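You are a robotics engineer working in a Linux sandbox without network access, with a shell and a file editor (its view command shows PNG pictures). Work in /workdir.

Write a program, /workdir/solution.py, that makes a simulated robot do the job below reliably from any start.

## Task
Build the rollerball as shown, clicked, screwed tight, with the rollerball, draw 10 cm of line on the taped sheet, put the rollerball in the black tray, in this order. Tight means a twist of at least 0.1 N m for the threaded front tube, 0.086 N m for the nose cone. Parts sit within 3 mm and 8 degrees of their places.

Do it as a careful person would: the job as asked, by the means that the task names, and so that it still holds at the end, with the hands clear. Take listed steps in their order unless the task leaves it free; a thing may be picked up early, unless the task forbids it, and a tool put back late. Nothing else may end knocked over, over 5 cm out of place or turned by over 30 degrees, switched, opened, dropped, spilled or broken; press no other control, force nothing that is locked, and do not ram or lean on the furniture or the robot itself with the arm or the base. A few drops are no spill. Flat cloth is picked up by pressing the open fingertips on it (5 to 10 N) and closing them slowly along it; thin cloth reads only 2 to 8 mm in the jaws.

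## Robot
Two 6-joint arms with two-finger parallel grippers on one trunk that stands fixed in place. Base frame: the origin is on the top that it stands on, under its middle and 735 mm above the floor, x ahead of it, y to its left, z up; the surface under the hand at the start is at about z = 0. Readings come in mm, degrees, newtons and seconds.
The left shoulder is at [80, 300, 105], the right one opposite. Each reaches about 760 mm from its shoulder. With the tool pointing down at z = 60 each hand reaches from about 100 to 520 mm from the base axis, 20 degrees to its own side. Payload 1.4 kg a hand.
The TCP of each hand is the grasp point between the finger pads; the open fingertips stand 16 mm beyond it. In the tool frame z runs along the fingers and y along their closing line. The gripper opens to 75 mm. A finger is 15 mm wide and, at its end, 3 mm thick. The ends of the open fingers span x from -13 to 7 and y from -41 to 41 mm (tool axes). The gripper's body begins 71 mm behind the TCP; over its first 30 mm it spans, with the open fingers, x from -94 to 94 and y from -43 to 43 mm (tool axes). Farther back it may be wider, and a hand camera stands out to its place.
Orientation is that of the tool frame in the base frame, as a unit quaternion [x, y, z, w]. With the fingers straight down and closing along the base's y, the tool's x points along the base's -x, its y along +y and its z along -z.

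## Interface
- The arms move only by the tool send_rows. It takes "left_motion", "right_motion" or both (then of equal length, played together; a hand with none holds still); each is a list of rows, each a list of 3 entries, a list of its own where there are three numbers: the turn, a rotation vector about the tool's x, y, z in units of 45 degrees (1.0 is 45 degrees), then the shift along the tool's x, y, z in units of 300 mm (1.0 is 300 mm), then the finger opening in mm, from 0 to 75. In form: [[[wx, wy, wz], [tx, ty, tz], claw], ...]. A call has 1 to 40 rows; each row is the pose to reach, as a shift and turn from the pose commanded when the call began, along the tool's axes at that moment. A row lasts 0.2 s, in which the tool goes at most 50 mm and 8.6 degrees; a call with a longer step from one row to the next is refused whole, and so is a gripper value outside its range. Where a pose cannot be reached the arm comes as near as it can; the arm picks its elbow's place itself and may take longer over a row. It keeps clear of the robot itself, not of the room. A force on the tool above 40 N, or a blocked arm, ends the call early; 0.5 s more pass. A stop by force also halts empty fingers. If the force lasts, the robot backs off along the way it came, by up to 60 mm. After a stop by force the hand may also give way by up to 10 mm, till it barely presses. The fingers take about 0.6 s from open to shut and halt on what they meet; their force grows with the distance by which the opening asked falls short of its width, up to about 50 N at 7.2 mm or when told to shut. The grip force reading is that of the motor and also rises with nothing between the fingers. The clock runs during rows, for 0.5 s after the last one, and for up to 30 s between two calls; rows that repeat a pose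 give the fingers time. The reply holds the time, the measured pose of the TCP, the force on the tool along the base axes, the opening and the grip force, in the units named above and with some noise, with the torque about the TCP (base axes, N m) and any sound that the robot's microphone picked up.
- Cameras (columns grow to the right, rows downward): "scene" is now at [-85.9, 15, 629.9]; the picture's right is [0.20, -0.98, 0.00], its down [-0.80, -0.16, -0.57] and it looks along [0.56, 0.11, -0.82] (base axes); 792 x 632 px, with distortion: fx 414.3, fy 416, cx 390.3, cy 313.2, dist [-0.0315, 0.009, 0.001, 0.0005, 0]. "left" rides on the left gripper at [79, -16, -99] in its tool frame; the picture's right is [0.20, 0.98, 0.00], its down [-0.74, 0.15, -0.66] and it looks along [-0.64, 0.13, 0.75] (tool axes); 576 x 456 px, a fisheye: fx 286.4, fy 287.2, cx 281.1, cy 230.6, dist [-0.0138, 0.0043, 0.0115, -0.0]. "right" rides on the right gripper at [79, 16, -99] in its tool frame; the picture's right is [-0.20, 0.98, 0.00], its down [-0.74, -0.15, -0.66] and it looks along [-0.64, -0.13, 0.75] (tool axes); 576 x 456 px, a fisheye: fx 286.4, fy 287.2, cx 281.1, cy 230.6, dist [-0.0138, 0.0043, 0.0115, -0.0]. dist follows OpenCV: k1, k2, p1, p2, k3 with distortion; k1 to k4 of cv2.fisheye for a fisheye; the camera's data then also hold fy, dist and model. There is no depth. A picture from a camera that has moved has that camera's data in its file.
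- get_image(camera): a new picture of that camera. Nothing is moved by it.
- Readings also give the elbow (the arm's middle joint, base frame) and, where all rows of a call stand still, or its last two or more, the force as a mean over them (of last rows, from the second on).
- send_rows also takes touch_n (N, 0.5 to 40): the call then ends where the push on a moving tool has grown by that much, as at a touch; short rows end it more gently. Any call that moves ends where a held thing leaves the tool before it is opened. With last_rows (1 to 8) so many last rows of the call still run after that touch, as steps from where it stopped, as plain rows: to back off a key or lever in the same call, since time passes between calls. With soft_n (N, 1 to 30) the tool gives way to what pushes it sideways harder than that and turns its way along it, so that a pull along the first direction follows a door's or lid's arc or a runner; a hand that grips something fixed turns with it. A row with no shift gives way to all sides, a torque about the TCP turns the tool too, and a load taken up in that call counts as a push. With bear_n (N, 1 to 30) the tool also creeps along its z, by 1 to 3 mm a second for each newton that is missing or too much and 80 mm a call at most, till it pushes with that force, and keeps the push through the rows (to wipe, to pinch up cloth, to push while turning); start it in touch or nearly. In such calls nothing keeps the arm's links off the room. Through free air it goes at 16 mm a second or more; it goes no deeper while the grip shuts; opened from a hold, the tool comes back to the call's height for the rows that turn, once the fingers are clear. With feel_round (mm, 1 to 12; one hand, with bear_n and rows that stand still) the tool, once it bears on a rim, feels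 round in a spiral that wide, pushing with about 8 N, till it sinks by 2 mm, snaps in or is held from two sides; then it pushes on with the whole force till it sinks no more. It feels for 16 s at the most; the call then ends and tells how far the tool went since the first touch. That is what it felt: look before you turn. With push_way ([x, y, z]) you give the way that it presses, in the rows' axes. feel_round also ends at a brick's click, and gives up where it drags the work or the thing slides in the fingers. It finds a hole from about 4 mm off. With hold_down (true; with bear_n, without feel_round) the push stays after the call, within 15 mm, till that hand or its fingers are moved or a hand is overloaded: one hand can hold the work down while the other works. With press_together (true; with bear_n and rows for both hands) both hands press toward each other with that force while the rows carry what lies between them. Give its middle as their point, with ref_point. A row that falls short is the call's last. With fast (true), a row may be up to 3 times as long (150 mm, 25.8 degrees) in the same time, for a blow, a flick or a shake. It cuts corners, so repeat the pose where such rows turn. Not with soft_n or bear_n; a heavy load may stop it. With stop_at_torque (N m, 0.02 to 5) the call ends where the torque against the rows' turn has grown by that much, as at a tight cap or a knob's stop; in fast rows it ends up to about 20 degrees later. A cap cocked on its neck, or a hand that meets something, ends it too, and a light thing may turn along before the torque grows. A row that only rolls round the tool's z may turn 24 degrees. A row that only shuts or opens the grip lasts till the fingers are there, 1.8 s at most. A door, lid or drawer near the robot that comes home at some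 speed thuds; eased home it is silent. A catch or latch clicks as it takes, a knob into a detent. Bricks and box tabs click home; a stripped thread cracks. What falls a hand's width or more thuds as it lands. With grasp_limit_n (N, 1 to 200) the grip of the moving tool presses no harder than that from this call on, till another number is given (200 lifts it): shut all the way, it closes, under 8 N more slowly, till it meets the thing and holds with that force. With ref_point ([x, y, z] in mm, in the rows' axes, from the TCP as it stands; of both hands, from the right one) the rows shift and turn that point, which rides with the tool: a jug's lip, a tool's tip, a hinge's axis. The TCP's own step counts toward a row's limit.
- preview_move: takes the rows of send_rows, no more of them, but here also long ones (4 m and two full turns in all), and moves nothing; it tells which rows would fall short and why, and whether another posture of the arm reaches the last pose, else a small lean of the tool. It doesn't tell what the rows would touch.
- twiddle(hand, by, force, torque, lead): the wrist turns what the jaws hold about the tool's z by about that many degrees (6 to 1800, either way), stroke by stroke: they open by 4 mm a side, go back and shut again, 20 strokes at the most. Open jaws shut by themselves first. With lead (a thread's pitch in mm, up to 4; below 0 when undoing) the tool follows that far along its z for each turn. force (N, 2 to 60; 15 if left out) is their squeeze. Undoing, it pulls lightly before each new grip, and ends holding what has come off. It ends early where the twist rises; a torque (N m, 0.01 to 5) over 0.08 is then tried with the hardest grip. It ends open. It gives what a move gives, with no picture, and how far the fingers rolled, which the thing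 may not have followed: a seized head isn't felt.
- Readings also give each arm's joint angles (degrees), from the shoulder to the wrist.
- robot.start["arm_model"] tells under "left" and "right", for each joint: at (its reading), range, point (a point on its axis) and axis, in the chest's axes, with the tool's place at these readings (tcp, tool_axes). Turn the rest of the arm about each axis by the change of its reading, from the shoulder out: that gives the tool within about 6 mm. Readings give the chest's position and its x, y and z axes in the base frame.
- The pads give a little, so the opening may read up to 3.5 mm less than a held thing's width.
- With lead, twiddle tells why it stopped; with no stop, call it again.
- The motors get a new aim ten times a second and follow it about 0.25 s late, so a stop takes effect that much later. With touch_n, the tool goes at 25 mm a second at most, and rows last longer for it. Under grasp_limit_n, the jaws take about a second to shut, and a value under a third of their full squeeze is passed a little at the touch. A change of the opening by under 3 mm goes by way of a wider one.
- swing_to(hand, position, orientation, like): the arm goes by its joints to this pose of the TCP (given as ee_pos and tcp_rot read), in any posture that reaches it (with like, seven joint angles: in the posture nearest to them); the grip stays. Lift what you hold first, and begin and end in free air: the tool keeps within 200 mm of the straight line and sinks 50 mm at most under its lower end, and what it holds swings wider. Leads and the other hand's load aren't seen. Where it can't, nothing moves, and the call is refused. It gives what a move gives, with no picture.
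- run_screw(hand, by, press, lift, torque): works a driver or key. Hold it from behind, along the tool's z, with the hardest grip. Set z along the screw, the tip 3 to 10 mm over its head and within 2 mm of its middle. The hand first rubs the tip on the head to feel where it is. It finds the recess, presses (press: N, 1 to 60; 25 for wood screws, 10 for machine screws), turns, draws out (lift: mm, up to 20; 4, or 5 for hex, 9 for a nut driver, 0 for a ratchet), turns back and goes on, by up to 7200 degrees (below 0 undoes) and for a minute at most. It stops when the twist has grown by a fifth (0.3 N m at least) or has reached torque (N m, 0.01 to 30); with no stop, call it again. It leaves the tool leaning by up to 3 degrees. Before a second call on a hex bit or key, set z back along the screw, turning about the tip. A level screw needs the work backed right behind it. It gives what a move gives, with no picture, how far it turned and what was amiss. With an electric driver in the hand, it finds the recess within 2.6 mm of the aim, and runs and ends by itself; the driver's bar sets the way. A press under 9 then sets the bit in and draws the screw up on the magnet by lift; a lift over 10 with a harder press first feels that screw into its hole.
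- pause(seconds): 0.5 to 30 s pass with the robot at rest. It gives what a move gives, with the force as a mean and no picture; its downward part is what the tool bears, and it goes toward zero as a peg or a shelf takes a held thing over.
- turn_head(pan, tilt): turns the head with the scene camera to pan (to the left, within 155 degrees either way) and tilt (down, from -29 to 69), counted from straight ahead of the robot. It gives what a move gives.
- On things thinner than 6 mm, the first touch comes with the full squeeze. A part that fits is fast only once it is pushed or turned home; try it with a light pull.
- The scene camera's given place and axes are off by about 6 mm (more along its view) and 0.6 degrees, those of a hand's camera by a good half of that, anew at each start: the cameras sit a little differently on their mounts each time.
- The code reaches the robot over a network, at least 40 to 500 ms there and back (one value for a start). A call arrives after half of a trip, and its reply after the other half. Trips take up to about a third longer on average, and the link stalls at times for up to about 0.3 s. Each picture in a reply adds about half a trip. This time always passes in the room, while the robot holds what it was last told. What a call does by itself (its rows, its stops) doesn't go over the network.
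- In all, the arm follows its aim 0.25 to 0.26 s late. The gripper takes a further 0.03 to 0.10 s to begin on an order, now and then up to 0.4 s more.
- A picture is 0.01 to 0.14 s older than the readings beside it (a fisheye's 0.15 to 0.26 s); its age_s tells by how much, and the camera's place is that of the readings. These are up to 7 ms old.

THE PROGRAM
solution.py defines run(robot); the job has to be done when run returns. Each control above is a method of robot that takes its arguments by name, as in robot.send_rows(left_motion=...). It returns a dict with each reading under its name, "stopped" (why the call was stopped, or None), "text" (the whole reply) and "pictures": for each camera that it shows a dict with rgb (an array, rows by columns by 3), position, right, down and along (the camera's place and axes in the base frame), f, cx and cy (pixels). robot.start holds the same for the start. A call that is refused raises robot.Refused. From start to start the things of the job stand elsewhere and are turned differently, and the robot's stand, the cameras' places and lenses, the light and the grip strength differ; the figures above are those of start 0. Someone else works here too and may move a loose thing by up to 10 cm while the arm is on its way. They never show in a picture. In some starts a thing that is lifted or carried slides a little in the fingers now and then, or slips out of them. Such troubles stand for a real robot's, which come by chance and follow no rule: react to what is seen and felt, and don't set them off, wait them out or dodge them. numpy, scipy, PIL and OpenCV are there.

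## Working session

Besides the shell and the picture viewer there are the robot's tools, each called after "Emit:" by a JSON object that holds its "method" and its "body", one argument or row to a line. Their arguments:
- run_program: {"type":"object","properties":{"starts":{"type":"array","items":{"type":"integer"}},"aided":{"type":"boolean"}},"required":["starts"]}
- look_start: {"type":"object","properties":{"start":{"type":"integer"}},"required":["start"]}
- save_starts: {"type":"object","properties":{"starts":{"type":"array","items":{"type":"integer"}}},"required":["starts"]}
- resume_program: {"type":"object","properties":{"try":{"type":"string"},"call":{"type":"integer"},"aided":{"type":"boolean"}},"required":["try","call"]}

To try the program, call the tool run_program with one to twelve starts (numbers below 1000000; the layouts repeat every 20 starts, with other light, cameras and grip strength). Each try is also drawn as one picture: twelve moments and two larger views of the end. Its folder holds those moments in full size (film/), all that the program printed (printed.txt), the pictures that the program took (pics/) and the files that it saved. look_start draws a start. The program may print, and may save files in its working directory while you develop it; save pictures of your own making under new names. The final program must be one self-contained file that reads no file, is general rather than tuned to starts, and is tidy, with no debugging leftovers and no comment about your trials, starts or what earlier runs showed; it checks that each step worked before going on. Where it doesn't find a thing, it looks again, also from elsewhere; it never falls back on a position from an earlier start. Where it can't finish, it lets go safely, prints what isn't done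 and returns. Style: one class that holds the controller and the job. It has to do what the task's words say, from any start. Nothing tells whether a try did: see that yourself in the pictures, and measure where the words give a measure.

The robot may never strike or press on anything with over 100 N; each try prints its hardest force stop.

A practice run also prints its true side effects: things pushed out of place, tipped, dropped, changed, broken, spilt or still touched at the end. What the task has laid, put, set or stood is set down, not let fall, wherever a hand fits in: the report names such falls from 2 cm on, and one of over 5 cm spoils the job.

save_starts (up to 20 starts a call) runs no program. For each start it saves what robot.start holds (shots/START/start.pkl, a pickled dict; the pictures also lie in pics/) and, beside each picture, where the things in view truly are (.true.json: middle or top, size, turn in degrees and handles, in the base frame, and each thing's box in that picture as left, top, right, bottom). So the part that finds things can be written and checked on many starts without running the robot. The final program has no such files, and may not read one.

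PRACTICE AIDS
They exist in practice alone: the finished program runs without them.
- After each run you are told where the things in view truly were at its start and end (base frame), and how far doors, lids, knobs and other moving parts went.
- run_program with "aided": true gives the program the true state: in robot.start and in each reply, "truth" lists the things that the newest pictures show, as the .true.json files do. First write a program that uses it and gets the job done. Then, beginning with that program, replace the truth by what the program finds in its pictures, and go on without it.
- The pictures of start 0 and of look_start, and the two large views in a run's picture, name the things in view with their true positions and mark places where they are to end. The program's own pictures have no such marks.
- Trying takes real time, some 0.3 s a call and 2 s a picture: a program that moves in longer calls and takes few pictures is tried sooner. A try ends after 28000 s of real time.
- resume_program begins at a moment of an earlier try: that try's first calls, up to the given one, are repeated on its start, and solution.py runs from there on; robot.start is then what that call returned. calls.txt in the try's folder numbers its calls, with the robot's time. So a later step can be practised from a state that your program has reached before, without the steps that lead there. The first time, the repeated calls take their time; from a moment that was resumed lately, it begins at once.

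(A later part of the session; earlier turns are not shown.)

```bash
cd /workdir/dev; ls; wc -l src/*.py; cat mk.sh; cat hook.py | head -80
```

```text
003_start0.pkl
003_start5.pkl
005_start0.fit
005_start17.fit
__pycache__
base.py
c1.py
c2.py
c3.py
e1.py
e2.py
e3.py
e4.py
eng.py
f1.py
f10.py
f2.py
f3.py
f4.py
f5.py
f6.py
f7.py
f8.py
f9.py
fingers.pkl
fits.py
g1.py
g2.py
geo.py
h1.py
hook.py
k1.py
kin.py
lab.py
lg.py
lj.py
m1.py
mk.sh
mos.py
off.py
pnp.py
pnp2.py
r1.py
rp.py
sim.py
src
src_v1
src_v2
src_v3
t1.py
t10.py
t11.py
t12.py
t13.py
t13s.py
t14.py
t15.py
t16.py
t17.py
t18.py
t19.py
t2.py
t20.py
t21.py
t22.py
t23.py
t24.py
t25.py
t3.py
t4.py
t5.py
t6.py
t7.py
t8.py
t9.py
w1.py
w2.py
x1.py
x10.py
x11.py
x12.py
x13.py
x2.py
x3.py
x4.py
x5.py
x6.py
x7.py
x8.py
x9.py
y1.py
y2.py
y3.py
y4.py
y5.py
y6.py
y7.py
y8.py
   17 src/00_head.py
  120 src/10_geom.py
  120 src/20_solids.py
   76 src/25_things.py
  162 src/30_vision.py
   61 src/35_search.py
  381 src/40_job.py
  450 src/42_parts.py
  102 src/44_pen.py
   53 src/49_run.py
 1542 total
#!/bin/bash
# dev build: sources + hooks (+ extra files)
cd /workdir/dev; cat src/*.py hook.py "$@" > /workdir/solution.py


# ================= dev hooks
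import pickle, sys, os, time, traceback
np.set_printoptions(precision=2, suppress=True, linewidth=200)
class Tap:
    def __init__(s, r): s.r=r; s.log=[('start',{},r.start)]; s.start=r.start; s.Refused=r.Refused; s.truth={t['name']:t for t in r.start.get('truth',[])}
    def __getattr__(s, name):
        def f(**kw):
            rep=getattr(s.r,name)(**kw); s.log.append((name,kw,rep))
            if name=='get_image': s.truth.update({t['name']:t for t in rep.get('truth',[])})
            return rep
        return f
def overlay(job, shot, names, tag):
    im=(255*(shot.image[...,::-1]/255)**0.75).astype(np.uint8); k=2
    im=cv2.resize(im,None,fx=k,fy=k,interpolation=cv2.INTER_CUBIC)
    for n in names:
        for u in job.outline(shot,n).pixels:
            x,y=np.int32(((u+.5)*k-.5).round()); im[y,x]=(255,0,255) if n not in ('sheet','holder','rollerball','board','tray','fingers') else (0,0,255) if n!='rollerball' else (0,255,255)
    im=np.ascontiguousarray(im[::-1,::-1]); cv2.putText(im,tag,(300,900),0,0.6,(0,255,255),1)
    job.nfit=getattr(job,'nfit',0)+1; cv2.imwrite(f'fit_{job.nfit:03d}.jpg',im,[1,92])
class Dev(Job):
    def fit(self, shots, names, *a, **kw):
        r=Job.fit(self,shots,names,*a,**kw)
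        if len(shots)==1:
            tag=' '.join(f'{n.split()[-1]} {v:.2f}' for n,v in r.items()); overlay(self,shots[-1],names,tag)
            if min(r.values())<0.4: print(f'  fit{self.nfit} c{len(self.robot.log)-1}',tag,'slack',self.slack)
        return r
    def recover(self,thing):
        print('NOTE recover',thing.name,'c',len(self.robot.log)-1,'fit',self.nfit,'held' if self.load else '')
        Job.recover(self,thing)
        t=self.robot.truth.get({'brass weight':'brass balance weight'}.get(thing.name,thing.name)); f=self.frame(thing.name)
        print('NOTE  ->',carry(f,thing.height/2*UP).round(),'S' if stands(f) else round(bearing(f)),t and (t['centre'],t['tilt'],t['yaw']))
def run(robot):
    tap=Tap(robot); job=Dev(tap)
    t0=time.time(); out=sys.stdout; sys.stdout=open('out.txt','w') if type(robot).__name__!='R' else out
    try: MAIN(job)
    except Exception as e: print('GAVE UP c',len(tap.log),repr(e),[(f.name,f.lineno) for f in traceback.extract_tb(e.__traceback__)][-4:],'gap',job.gap)
    finally:
        print('calls',len(tap.log),'pics',sum(e[0]=='get_image' for e in tap.log),'t',job.reply['time'],'cpu',round(time.process_time()),'real',round(time.time()-t0))
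        if sys.stdout is not out:
            sys.stdout.close(); sys.stdout=out; print(*[l[:200] for l in open('out.txt').read().split('\n') if l.startswith(('GAVE','calls','line','NOTE','Trouble','Not done','The job'))],sep='\n')
        if type(robot).__name__!='R': pickle.dump(tap.log,open('log.pkl','wb'))
MAIN=lambda job: job.run()
```

```bash
cd /workdir/dev; cat src/00_head.py src/10_geom.py src/20_solids.py src/25_things.py
```

```text
"""Build the rollerball, draw a line with it and lay it in the tray, all with the left hand.

Lengths are in mm, angles in degrees, poses are 4 x 4 matrices. Things are found by fitting the
edges of simple solids to the pictures. The same fit calibrates the arm and its camera.
"""
from functools import partial
from types import SimpleNamespace as Record

import cv2
import numpy as np
from scipy.ndimage import map_coordinates
from scipy.spatial.transform import Rotation

UP = np.array([0.0, 0.0, 1.0])
JOINTS = [0, 1, 3, 4, 5, 6]  # the readings that belong to real joints


# ---------------------------------------------------------------- poses and the arm

def turn(x=0.0, y=0.0, z=0.0):
    """The rotation matrix of a rotation vector."""
    return cv2.Rodrigues(np.radians([x, y, z]))[0]


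def angles(rotation):
    """The rotation vector of a rotation matrix or a pose."""
    return Rotation.from_matrix(rotation[:3, :3]).as_rotvec(degrees=True)


def pose(place=(0, 0, 0), rotation=None):
    result = np.eye(4)
    result[:3, 3] = place
    if rotation is not None:
        result[:3, :3] = rotation
    return result


def nudge(change):
    """The pose of three shifts and a rotation vector."""
    return pose(change[:3], turn(*change[3:]))


def inverse(frame):
    return pose(-frame[:3, :3].T @ frame[:3, 3], frame[:3, :3].T)


def carry(frame, points):
    return np.asarray(points, float) @ frame[:3, :3].T + frame[:3, 3]


def shifted(frame, shift):
    return pose(shift) @ frame


def turned(frame, rotation, point):
    """A pose after a rotation about a point."""
    return pose(point - rotation @ point, rotation) @ frame


def length(vectors):
    return np.linalg.norm(vectors, axis=-1)


def unit(vectors):
    return vectors / np.maximum(length(vectors)[..., None], 1e-9)


def heading(vector):
    return np.degrees(np.arctan2(vector[1], vector[0]))


def wrapped(angle):
    return (angle + 180) % 360 - 180


def stands(frame):
    return frame[2, 2] > 0.7


def bearing(frame):
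    """The heading of a lying thing's axis, or of a standing thing's x."""
    return heading(frame[:3, 0] if stands(frame) else frame[:3, 2])


def glide(start, goal, stride, swing):
    """The poses that lead straight to a goal in steps no longer than a stride and a swing."""
    shift, rotation = goal[:3, 3] - start[:3, 3], angles(goal @ inverse(start))
    count = int(max(length(shift) / stride, length(rotation) / swing)) + 1
    return [pose(start[:3, 3] + k * shift, turn(*k * rotation) @ start[:3, :3]) for k in np.arange(1, count + 1) / count]


def pointing(yaw, tilt):
    """The tool pointing down, tilted towards the heading yaw, with the closing line level."""
    return turn(z=yaw) @ turn(y=-tilt) @ np.diag([-1.0, 1.0, -1.0])


def arm_of(start):
    model, chest = start['arm_model']['left'], np.array(start['chest position'])
    tool = Rotation.from_matrix(np.array(model['tool_axes']).T).as_matrix()
    return Record(zero=np.array(model['at'])[JOINTS], limits=np.array(model['range'])[JOINTS],
                  points=np.array(model['point'])[JOINTS] + chest,
                  axes=unit(np.array(model['axis'])[JOINTS]), tool=pose(model['tcp'] + chest, tool))


def forward(arm, joints):
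    """The tool's pose at these joint angles, and each joint's axis and a point on it."""
    frame, axes, points = np.eye(4), [], []
    for axis, point, angle in zip(arm.axes, arm.points, joints - arm.zero):
        axes.append(frame[:3, :3] @ axis)
        points.append(carry(frame, point))
        rotation = turn(*axis * angle)
        frame = frame @ pose(point - rotation @ point, rotation)
    return frame @ arm.tool, np.array(axes), np.array(points)


def joints_for(arm, goal, joints, margin=0.0):
    """The joint angles nearest to a goal pose from a first guess, and what is left to go."""
    for _ in range(60):
        tool, axes, points = forward(arm, joints)
        left = np.r_[goal[:3, 3] - tool[:3, 3], 150 * np.radians(angles(goal @ inverse(tool)))]
        if length(left) < 0.005:
            break
        slope = np.vstack([np.cross(axes, tool[:3, 3] - points).T, 150 * axes.T])
        step = np.degrees(np.linalg.solve(slope.T @ slope + 4 * np.eye(6), slope.T @ left))
        step *= min(1.0, 25 / np.abs(step).max())
        joints = np.clip(joints + step, arm.limits[:, 0] + margin, arm.limits[:, 1] - margin)
    return joints, length(left)


def reading_error(arm, joints, offsets, sag):
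    """What takes the tool's pose as read to its true pose: joint offsets and sag under its weight."""
    tool, axes, points = forward(arm, joints)
    weight = tool[:3, 3] - 110 * tool[:3, 2]
    lever = (np.cross(weight - points[1:4], -UP) * axes[1:4]).sum(1) / 100
    return forward(arm, joints + offsets + np.r_[0, sag * lever, 0, 0])[0] @ inverse(tool)


# ---------------------------------------------------------------- solids
# A solid has edges(eye): points on its edges as seen from there, with their directions;
# distance(points): about how far points lie outside it; and a bounding sphere (middle, reach).

def segment(a, b, step=1.5):
    a, b = np.asarray(a, float), np.asarray(b, float)
    count = max(1, int(length(b - a) / step))
    along = (np.arange(count)[:, None] + 0.5) / count
    return np.hstack([a + along * (b - a), np.tile(unit(b - a), (count, 1))])


def circle(z, radius, step=1.5):
    angle = np.linspace(0, 2 * np.pi, max(10, int(2 * np.pi * radius / step)), endpoint=False)
    cos, sin = np.cos(angle), np.sin(angle)
    return np.stack([radius * cos, radius * sin, z + 0 * cos, -sin, cos, 0 * cos], 1)


def lathe(outside, bore=0.0, rims=None, step=1.5):
    """A turned part. outside: (height, radius) from the bottom up; rims: the circles that show."""
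    heights, radii = np.array(outside, float).T
    if rims is None:
        rims = list(outside) + ([(heights[-1], bore)] if bore else [])

    def edges(eye):
        found = [circle(z, radius, step) for z, radius in rims]
        for (z0, r0), (z1, r1) in zip(outside, outside[1:]):
            if z1 - z0 < 2:
                continue
            cosine = (r0 + (r1 - r0) * (eye[2] - z0) / (z1 - z0)) / max(length(eye[:2]), 1e-6)
            for side in (-1, 1) if abs(cosine) < 1 else ():
                angle = np.arctan2(eye[1], eye[0]) + side * np.arccos(cosine)
                out = np.array([np.cos(angle), np.sin(angle), 0])
                found.append(segment(r0 * out + z0 * UP, r1 * out + z1 * UP, step))
        return np.vstack(found)

    def distance(points):
        z, radius = points[..., 2], np.hypot(points[..., 0], points[..., 1])
        return np.maximum.reduce([heights[0] - z, z - heights[-1],
                                  radius - np.interp(z, heights, radii), (bore or -1) - radius])

    return Record(edges=edges, distance=distance, middle=UP * (heights[0] + heights[-1]) / 2,
                  reach=np.hypot(np.ptp(heights) / 2, radii.max()))


def prism(corners, low, high, step=1.5, inset=0.0, upright=False, foot=False, wall=np.inf):
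    """An upright prism over a convex, anticlockwise outline; hollow if it has a wall's thickness.

    Its top edges show, less an inset at the corners; if asked, its upright and foot edges too.
    """
    corners = np.c_[corners, np.zeros(len(corners))]
    sides = unit(np.roll(corners, -1, 0) - corners)
    normals = np.cross(sides, UP)
    found = [segment(a + inset * side + z * UP, b - inset * side + z * UP, step)
             for a, b, side in zip(corners, np.roll(corners, -1, 0), sides) for z in (high, low)[:1 + foot]]
    if upright:
        found += [segment(a + low * UP, a + high * UP, step) for a in corners]

    def distance(points):
        beside = (points @ normals.T - (corners * normals).sum(1)).max(-1)
        return np.maximum.reduce([low - points[..., 2], points[..., 2] - high, beside, -beside - wall])

    middle = corners.mean(0)
    return Record(edges=lambda eye: np.vstack(found), distance=distance, middle=middle + UP * (low + high) / 2,
                  reach=np.hypot((high - low) / 2, length(corners - middle).max()))


def rectangle(size):
    return np.array([(1, 1), (-1, 1), (-1, -1), (1, -1)]) * np.array(size) / 2


def joined(*pieces):
    """One solid of several, each given with its shift."""
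    pieces = [(solid, np.array(shift, float)) for solid, shift in pieces]
    middles = np.array([solid.middle + shift for solid, shift in pieces])
    middle = (middles.min(0) + middles.max(0)) / 2
    return Record(
        edges=lambda eye: np.vstack([solid.edges(eye - shift) + np.r_[shift, 0, 0, 0] for solid, shift in pieces]),
        distance=lambda points: np.min([solid.distance(points - shift) for solid, shift in pieces], 0),
        middle=middle, reach=max(length(m - middle) + solid.reach for m, (solid, _) in zip(middles, pieces)))


def finger_width(z):
    """Where a finger's front edge is, along the tool's x, and how thick the finger is there."""
    return np.interp(z, (-66, -33, 2, 16), (-90, -50, -17.5, -4.4)), np.interp(z, (-55.7, -11.5, 15), (25.9, 7.35, 2.8))


def fingers(gap):
    """The fingers at an opening, and the gripper's body, in the tool's frame."""
    back = np.array([(6.5, 2.8, 15.0), (6.75, 7.35, -11.5), (6.6, 25.9, -55.7)])
    front = np.array([(-4.4, 0.0, 16.0), (-17.5, 0.2, 2.3), (-50.0, 2.5, -33.2)])

    def edges(eye):
        found = []
        for side in (-1, 1):
            for line in (back, front) if side * eye[1] < gap / 2 - 6 else (back,):
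                line = (line + [0, gap / 2, 0]) * [1, side, 1]
                found += [segment(a + (b - a) / 8, b - (b - a) / 8, 2) for a, b in zip(line, line[1:])]
            found.append(segment((7, side * (gap / 2 + 0.6), 14.7), (7, side * (gap / 2 + 1.2), 14.7), 0.19))
        return np.vstack(found)

    def distance(points):
        x, out, z = points[..., 0], np.abs(points[..., 1]) - gap / 2, points[..., 2]
        edge, thickness = finger_width(z)
        return np.minimum(np.maximum.reduce([z - 15.5, x - 6.6, edge - x, -out, out - thickness]),
                          np.maximum.reduce([z + 62, x - 28, -94 - x, out - 30]))

    return Record(edges=edges, distance=distance, middle=np.array([-20, 0, -40.0]), reach=100.0)


def hand_balls(gap):
    """Balls (x, y, z, radius) that cover the fingers, the gripper and its camera with room to spare."""
    balls = [(x, y, -86, 20) for x in (-79, -50, -20, 5) for y in (-28, 0, 28)]
    balls += [(79, -16, -99, 23), (45, -8, -95, 18), (-43, 0, -135, 40)]
    for z in (15, 10, 4, -4, -14, -25, -36, -47, -58):
        edge, thickness = finger_width(z)
        balls += [(x, side * (gap / 2 + out), z, min(1 + (15 - z) / 5, 5)) for side in (-1, 1)
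                  for x in np.linspace(edge, 6.5, int(3 - edge / 8)) for out in (0, thickness)]
    return np.array(balls)


# ---------------------------------------------------------------- the things of the job

SHEET_SIZE, BOARD_SIZE, TRAY_SIZE = (176, 125, 0.1), (170, 95, 26), (243, 53, 12)
SHEET = prism(rectangle(SHEET_SIZE[:2]), 0, SHEET_SIZE[2], step=3, inset=22)
BOARD = prism(rectangle(BOARD_SIZE[:2]), 0, BOARD_SIZE[2], step=3, inset=3, upright=True, foot=True)
TRAY = prism(rectangle(TRAY_SIZE[:2]), 0, TRAY_SIZE[2], step=3, inset=12, wall=3)
SCREW_HEAD = lathe([(6.7, 3.85), (8.05, 3.85)], rims=[(8.05, 3.85)])
HOLDER = joined((prism(rectangle((48.5, 74.5)), 0, 6.7, step=2, inset=1), (0, 0, 0)),
                (lathe([(6.7, 20.75), (33.1, 20.75)], step=2), (0, 0, 0)),
                (SCREW_HEAD, (0, 30, 0)), (SCREW_HEAD, (0, -30, 0)))
HEXAGON = [10.39 * turn(z=angle)[:2, 0] for angle in range(0, 360, 60)]
BARREL = joined((prism(HEXAGON, 0, 75, upright=True, foot=True), (0, 0, 0)),
                (lathe([(75, 7.2), (91, 7.2)], 5.55, rims=[(91, 7.2), (91, 5.55)], step=1), (0, 0, 0)))
BARREL_FOOT, BARREL_LENGTH, PEN_LENGTH = 8, 91, 155


def part(name, colour, outside, bore, place, peg, grip, tilt, mouth, seat, stop=None, turns=0, rims=None, rest=90, faint=0):
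    """A part of the pen.

    colour: its tones beside the table's; faint: how much less its edges show; rest: its tilt when it lies.
    place: where it stands, in the board's frame; peg: the radius of the peg there.
    grip: how far up it the fingertips hold it; tilt: the hand's tilt to it that reaches over the pen.
    Heights along the pen: its lower end meets the rim that it must pass at mouth, is let go at stop
    and ends at seat. The threads have a lead of 1 mm.
    """
    heights, radii = np.array(outside, float).T
    skin = [circle(z, np.interp(z, heights, radii)) for z in np.linspace(0.2, 0.75, 4) * heights[-1]]
    skin += [circle(heights[-1], (radii[-1] + bore) / 2, 0.5)] * bool(bore)
    return Record(name=name, colour=colour, solid=lathe(outside, bore, rims, step=1), skin=np.vstack(skin),
                  side=np.c_[radii, 0 * radii, heights], height=heights[-1], radius=radii.max(), rest=rest, faint=faint, place=place,
                  peg=peg, grip=grip, tilt=tilt, mouth=mouth, stop=stop or seat + turns, seat=seat, turns=turns)


GREEN = (-0.7, -0.19, 0.49)
PARTS = [
    part('ink refill', (-0.1, 0.1, 0), [(0, 2.3), (9, 2.3), (9.01, 3), (100, 3), (104, 1.2), (124, 1.2), (125, 0.4)], 0,
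         (-66, 26, 5), peg=0, grip=76, tilt=15, mouth=91, seat=30, rims=[(0, 2.3), (9.01, 3)]),
    part('brass weight', (-0.1, 0.7, 0.15), [(0, 4.8), (20, 4.8)], 3.2,
         (66, -26, 26), peg=2.7, grip=15, tilt=13, mouth=155, seat=70, stop=82),
    part('red band', (-0.55, 0.96, -0.38), [(0, 10.3), (6, 10.3)], 7.5,
         (-66, -26, 26), peg=6.8, grip=3.5, tilt=10, mouth=91, seat=75),
    part('threaded front tube', GREEN, [(0, 10.3), (12, 10.3), (13.5, 5.1), (51, 5.1)], 3.4,
         (-22, 26, 26), peg=6.5, grip=5.5, tilt=12, mouth=155, seat=81, turns=4, rest=97),
    part('black grip sleeve', (-0.8, 0, 0), [(0, 9.5), (26, 9.5)], 5.5,
         (22, 26, 26), peg=4.8, grip=12, tilt=12, mouth=132, seat=94),
    part('white ring', (0.35, 0.1, 0), [(0, 8.8), (5, 8.8)], 5.5,
         (-22, -26, 26), peg=4.8, grip=3.3, tilt=10, mouth=132, seat=120),
    part('nose cone', (-0.35, 0.2, -0.03), [(0, 8.8), (8, 8.8), (25, 2.7)], 1.3,
         (22, -26, 26), peg=4.5, grip=4.5, tilt=12, mouth=155, seat=124.5, turns=4.5,
         rims=[(0, 8.8), (25, 2.7), (25, 1.3)], rest=106, faint=0.11),
]
REFILL = PARTS[0]
PLUG = 9  # the length of the refill's black end
PEGS = joined(*((lathe([(0, part.peg), (10, part.peg)]), part.place) for part in PARTS if part.peg))
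PEN = Record(name='rollerball', colour=GREEN, skin=np.vstack([circle(z, 10.4) for z in range(10, 75, 10)]),
             solid=joined((BARREL, (0, 0, 0)), *((part.solid, part.seat * UP) for part in PARTS)),
             side=np.array([(9.7, 0, 0)]), height=PEN_LENGTH, radius=10.4, rest=90, faint=0, grip=54)

WALL = 334  # how far the arm may go from the holder, along its plate, towards the side wall
LEAFLET = 262  # likewise ahead of the holder, towards the foot of the leaflet, which leans back
TIPS = np.array([0.5, 0, 14])  # where the fingertips hold a standing part, in the tool's frame
PADS = np.array([0, 0, 8.0])  # where the pads hold the pen or a lying part
WRIST = np.array([-43, 0, -166.0])  # where the wrist's axes meet
HEADROOM = 178  # the height at which the hand passes over the standing pen
TRIES = 5  # how often a step is tried
STROKE = 122  # the length that is drawn
TIGHT = 0.21  # the twist, as read with the wrist's friction in it, that is safely tight for both threads
JOINT_SLACK = 0.2  # by how much a joint may be off its calibration
CALIBRATION = {'offsets': (np.zeros(6), (0.01, 1.5, 1.5, 1.5, 1.5, 1.5)), 'sag': (np.full(3, 0.2), 0.3),
               'mount': (np.zeros(6), (3, 3, 3, 0.3, 0.3, 0.3))}
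CALIBRATION_VIEWS = [  # over what, how far short of it, how high, yaw and tilt of the tool, opening
    ('sheet', 20, 150, 0, 5, 75), ('sheet', 20, 110, -75, 0, 50), ('sheet', 0, 110, -90, -25, 25),
    ('sheet', 20, 130, 70, 0, 25), ('holder', 70, 160, 30, 30, 50), ('holder', 0, 160, 70, 0, 75),
    ('holder', 0, 160, -70, 0, 20), ('holder', 0, 160, 0, 0, 35), ('holder', 0, 200, 0, 12, 20)]
```

```bash
cd /workdir/dev; cat src/30_vision.py src/35_search.py
```

```text
# ---------------------------------------------------------------- pictures

def to_pixels(lens, points):
    """Where points in the camera's frame show in its picture."""
    k, x, y, z = lens['dist'], points[..., 0], points[..., 1], points[..., 2]
    if lens['model'] == 'fisheye':
        off = np.maximum(np.hypot(x, y), 1e-9)
        angle = np.arctan2(off, z)
        a2 = angle * angle
        scale = angle * (1 + a2 * (k[0] + a2 * (k[1] + a2 * (k[2] + a2 * k[3])))) / off
        u, v = x * scale, y * scale
    else:
        a, b = x / np.maximum(z, 1), y / np.maximum(z, 1)
        r2 = np.minimum(a * a + b * b, 3)
        scale = 1 + r2 * (k[0] + r2 * (k[1] + r2 * k[4]))
        u = a * scale + 2 * k[2] * a * b + k[3] * (r2 + 2 * a * a)
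        v = b * scale + 2 * k[3] * a * b + k[2] * (r2 + 2 * b * b)
    return np.stack([lens['f'] * u + lens['cx'], lens['fy'] * v + lens['cy']], -1)


def to_rays(lens, pixels):
    """The directions of a fisheye's pixels in the camera's frame."""
    k = lens['dist']
    flat = (np.asarray(pixels, float) - [lens['cx'], lens['cy']]) / [lens['f'], lens['fy']]
    angle = off = length(flat)
    for _ in range(6):
        a2 = angle * angle
        angle = off / (1 + a2 * (k[0] + a2 * (k[1] + a2 * (k[2] + a2 * k[3]))))
    return np.concatenate([unit(flat) * np.sin(angle)[..., None], np.cos(angle)[..., None]], -1)


def camera_of(picture):
    axes = np.array([picture['right'], picture['down'], picture['along']]).T
    return pose(picture['position'], Rotation.from_matrix(axes).as_matrix())


def sample(image, pixels):
    """An image's values between its pixels."""
    where = [pixels[..., 1], pixels[..., 0]]
    if image.ndim == 2:
        return map_coordinates(image, where, order=1, mode='nearest')
    return np.stack([map_coordinates(plane, where, order=1, mode='nearest') for plane in np.moveaxis(image, 2, 0)], -1)


def in_picture(shot, pixels):
    """Which pixels lie well within a shot and within the round rim of its lens."""
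    lens, size = shot.lens, np.array(shot.image.shape[1::-1])
    return ((pixels > 3) & (pixels < size - 4)).all(-1) & (length(pixels - (lens['cx'], lens['cy'])) < 1.04 * lens['f'])


def edge_maps(image):
    """For eight directions, how clearly each pixel lies on an edge across that direction (0 to 1)."""
    smooth = cv2.GaussianBlur(255 * (image / 255) ** 0.7, (0, 0), 0.7)
    dx, dy = cv2.Sobel(smooth, -1, 1, 0, scale=0.125), cv2.Sobel(smooth, -1, 0, 1, scale=0.125)
    slopes = np.array([length(dx * np.cos(a) + dy * np.sin(a)) for a in np.arange(8) * np.pi / 8])
    clear = np.maximum(slopes - np.roll(slopes, 4, 0), 0)
    return (clear / (clear + 9)).astype(np.float32)


def hidden(points, solid, frame, margin):
    """Which points in the camera's frame lie behind a solid."""
    rays, distance = unit(points), length(points)
    middle = carry(frame, solid.middle)
    near = length(np.cross(rays, middle)) < solid.reach + margin + 1
    depths = (rays[near] @ middle)[:, None] + np.arange(-solid.reach, solid.reach, 1.0)
    inside = solid.distance(carry(inverse(frame), rays[near, None] * depths[..., None])) < margin
    result = np.zeros(len(points), bool)
    result[near] = (inside & (depths < distance[near, None] - 0.7) & (depths > 20)).any(1)
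    return result


def project(shot, edges, frame):
    """Those edges that fall within a shot, with their pixels and normals. frame takes them to the camera's frame."""
    pixels = to_pixels(shot.lens, carry(frame, edges[:, :3]))
    along = unit(to_pixels(shot.lens, carry(frame, edges[:, :3] + 0.1 * edges[:, 3:])) - pixels)
    kept = in_picture(shot, pixels)
    return Record(edges=edges[kept], points=edges[kept, :3], pixels=pixels[kept], normals=along[kept, ::-1] * [1, -1])


def outline(shot, solid, frame, blockers=(), edges=None):
    """A solid's edges, or other lines on it, as far as they show past blockers (solid, frame, margin)."""
    edges = project(shot, solid.edges(inverse(frame)[:3, 3]) if edges is None else edges, frame).edges
    for blocker in ((solid, frame, -0.25), *blockers):
        edges = edges[~hidden(carry(frame, edges[:, :3]), *blocker)]
    return project(shot, edges, frame)


def match_scores(shot, line, radius):
    """How well an outline fits the shot's edges at each whole shift of up to radius pixels."""
    if shot.maps is None:
        shot.maps = np.pad(edge_maps(shot.image), ((0, 0), (80, 80), (80, 80)))
    bins = np.round(np.arctan2(line.normals[:, 1], line.normals[:, 0]) * 8 / np.pi).astype(int) % 8
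    u, v = np.round(line.pixels.T).astype(int) + 80 - radius
    windows = np.lib.stride_tricks.sliding_window_view(shot.maps, (2 * radius + 1,) * 2, (1, 2))
    return windows[bins, v, u].sum(0) / max(len(bins), 1)


def match(shot, line, radius):
    """The best shift of an outline, with a slight preference for small ones, and its score."""
    scores = match_scores(shot, line, radius)
    steps = np.arange(-radius, radius + 1)
    weighted = scores * (1 - 0.12 * (steps[:, None] ** 2 + steps ** 2) / radius ** 2)
    v, u = np.unravel_index(weighted.argmax(), scores.shape)
    return np.array([u - radius, v - radius]), float(scores[v, u])


def trace(image, line, reach, shift=(0, 0), least=10):
    """The edge points found across an outline, within reach pixels of it."""
    steps = np.arange(-reach - 1.5, reach + 1.51, 0.5)
    start = line.pixels + shift
    across = start[:, None] + line.normals[:, None] * steps[:, None]
    along = (line.normals[:, ::-1] * [1, -1])[:, None]
    values = sum(sample(image, across + k * along) for k in (-1, 0, 1)) / 3
    slope = length(values[:, 4:] - values[:, :-4])
    steps, rows = steps[2:-2], np.arange(len(start))
    peak = np.clip((slope * np.exp(-0.7 * (steps / reach) ** 2)).argmax(1), 1, len(steps) - 2)
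    for _ in range(2):
        peak = np.clip(peak + np.argmax([slope[rows, peak + k] for k in (-1, 0, 1)], 0) - 1, 1, len(steps) - 2)
    before, top, after = (slope[rows, peak + k] for k in (-1, 0, 1))
    offset = steps[peak] + 0.25 * (before - after) / np.minimum(before - 2 * top + after, -1e-6)
    good = (top > least) & (top >= before) & (top >= after)
    return Record(points=line.points[good], normals=line.normals[good],
                  pixels=(start + line.normals * offset[:, None])[good])


def misfit(lens, found, frame):
    return ((to_pixels(lens, carry(frame, found.points)) - found.pixels) * found.normals).sum(1)


def adjust(values, priors, views, tolerance, rounds=3):
    """Change named values so that the solids' edges come to lie on the edges found.

    priors maps the names to be changed to (mean, spread). Each view has a lens, the names it
    depends on, frames(values) with the solids' poses in its camera, and found, their edges.
    """
    spans, size = {}, 0
    for name, (mean, _) in priors.items():
        spans[name] = np.arange(size, size + len(mean))
        size += len(mean)
    means = np.concatenate([mean for mean, _ in priors.values()])
    weights = np.concatenate([np.broadcast_to(spread, len(mean)) for mean, spread in priors.values()]) ** -2.0

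    def misfits(view, trial):
        frames = view.frames(trial)
        return np.concatenate([misfit(view.lens, found, frames[name]) for name, found in view.found.items()])

    for _ in range(rounds):
        now = np.concatenate([values[name] for name in priors])
        normal, pull = np.diag(weights), weights * (now - means)
        for view in views:
            names = [name for name in view.names if name in priors]
            left = misfits(view, values)
            slope = np.array([(misfits(view, {**values, name: values[name] + step}) - left) * 1000
                              for name in names for step in np.eye(len(values[name])) / 1000])
            trust = slope / (1 + (left / tolerance) ** 2) / max(tolerance, 0.7) ** 2
            which = np.concatenate([spans[name] for name in names])
            normal[np.ix_(which, which)] += trust @ slope.T
            pull[which] += trust @ left
        now = now - np.linalg.solve(normal, pull)
        values.update({name: now[span] for name, span in spans.items()})


def best_rectangle(feature, shown, allowed, size, step):
    """The rectangle, with its middle in an allowed cell, in which a feature stands out most on all sides.

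    Tells by how much it stands out, its cell and its heading.
    """
    best, side = (0.0, np.zeros(2), 0.0), int(length(np.array(shown.shape)))
    planes = np.stack([feature * shown, shown], -1).astype(np.float32)
    rows, columns = (int(extent / step / 2) for extent in size[:2])
    for yaw in range(0, 180, 3):
        warp = cv2.getRotationMatrix2D((shown.shape[1] / 2, shown.shape[0] / 2), -yaw, 1)
        warp[:, 2] += (side - np.array(shown.shape[::-1])) / 2
        upright = cv2.warpAffine(planes, warp, (side, side))
        contrasts = []
        for axis, half, strip in ((0, rows, (2 * columns - 1, 5)), (1, columns, (5, 2 * rows - 1))):
            total, cover = np.moveaxis(cv2.blur(upright, strip), -1, 0)
            mean = np.where(cover > 0.3, total / np.maximum(cover, 0.3), np.nan)
            contrasts += [np.roll(mean, way * (half - 3), axis) - np.roll(mean, way * (half + 3), axis)
                          for way in (-1, 1)]
        contrasts = np.nan_to_num(contrasts, nan=0.05)
        score = (contrasts.mean(0) + contrasts.min(0)) / 2 * cv2.warpAffine(allowed.astype(np.uint8), warp, (side, side))
        if score.max() > best[0]:
            row, column = np.unravel_index(score.argmax(), score.shape)
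            best = score.max(), (cv2.invertAffineTransform(warp) @ [column, row, 1])[::-1], yaw
    return best


def tones(colours, table):
    """How bright, how red and how green colours are beside the table's, as logarithms."""
    red, green, blue = np.moveaxis(np.log((colours + 8) / (table + 8)), -1, 0)
    return Record(light=(red + green + blue) / 3, warm=red - blue, green=green - (red + blue) / 2)


def strangeness(tone, thing):
    """How far tones are from a thing's colour, in usual spreads."""
    return length((np.stack([tone.light, tone.warm, tone.green], -1) - thing.colour) / (0.5, 0.3, 0.12))


def clutter(shot, pixels):
    """How full of edges a shot is just around some pixels (0 to 1)."""
    hull = cv2.convexHull(np.round(pixels).astype(np.int32) + 80)
    ring = np.zeros(shot.maps.shape[1:], np.uint8)
    cv2.polylines(ring, [hull], True, 1, 22)
    cv2.polylines(ring, [hull], True, 0, 8)
    cv2.fillConvexPoly(ring, hull, 0)
    return shot.maps[:, ring > 0].max(0).mean()


def patches(tone, shown, thing):
    """The masks of patches of a thing's colour that stand out from their surroundings, and of thin bright streaks."""
    planes = np.clip(128 + np.dstack([60 * tone.light, 80 * tone.warm, 160 * tone.green]), 0, 255).astype(np.uint8)
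    planes[~shown] = np.median(planes[shown], 0)
    if thing is REFILL:
        odd = cv2.morphologyEx(planes[..., 0], cv2.MORPH_TOPHAT, np.ones((5, 5))) > 12
    else:
        odd = length(cv2.GaussianBlur(planes.astype(np.float32), (0, 0), 0.8) - cv2.medianBlur(planes, 41)) > 13
        odd &= strangeness(tone, thing) < 2.2
    odd = cv2.morphologyEx((odd & shown).astype(np.uint8), cv2.MORPH_CLOSE, np.ones((3, 3)))
    count, labels, stats, _ = cv2.connectedComponentsWithStats(odd)
    return [labels == k for k in range(1, count) if stats[k, 4] > 18]
```

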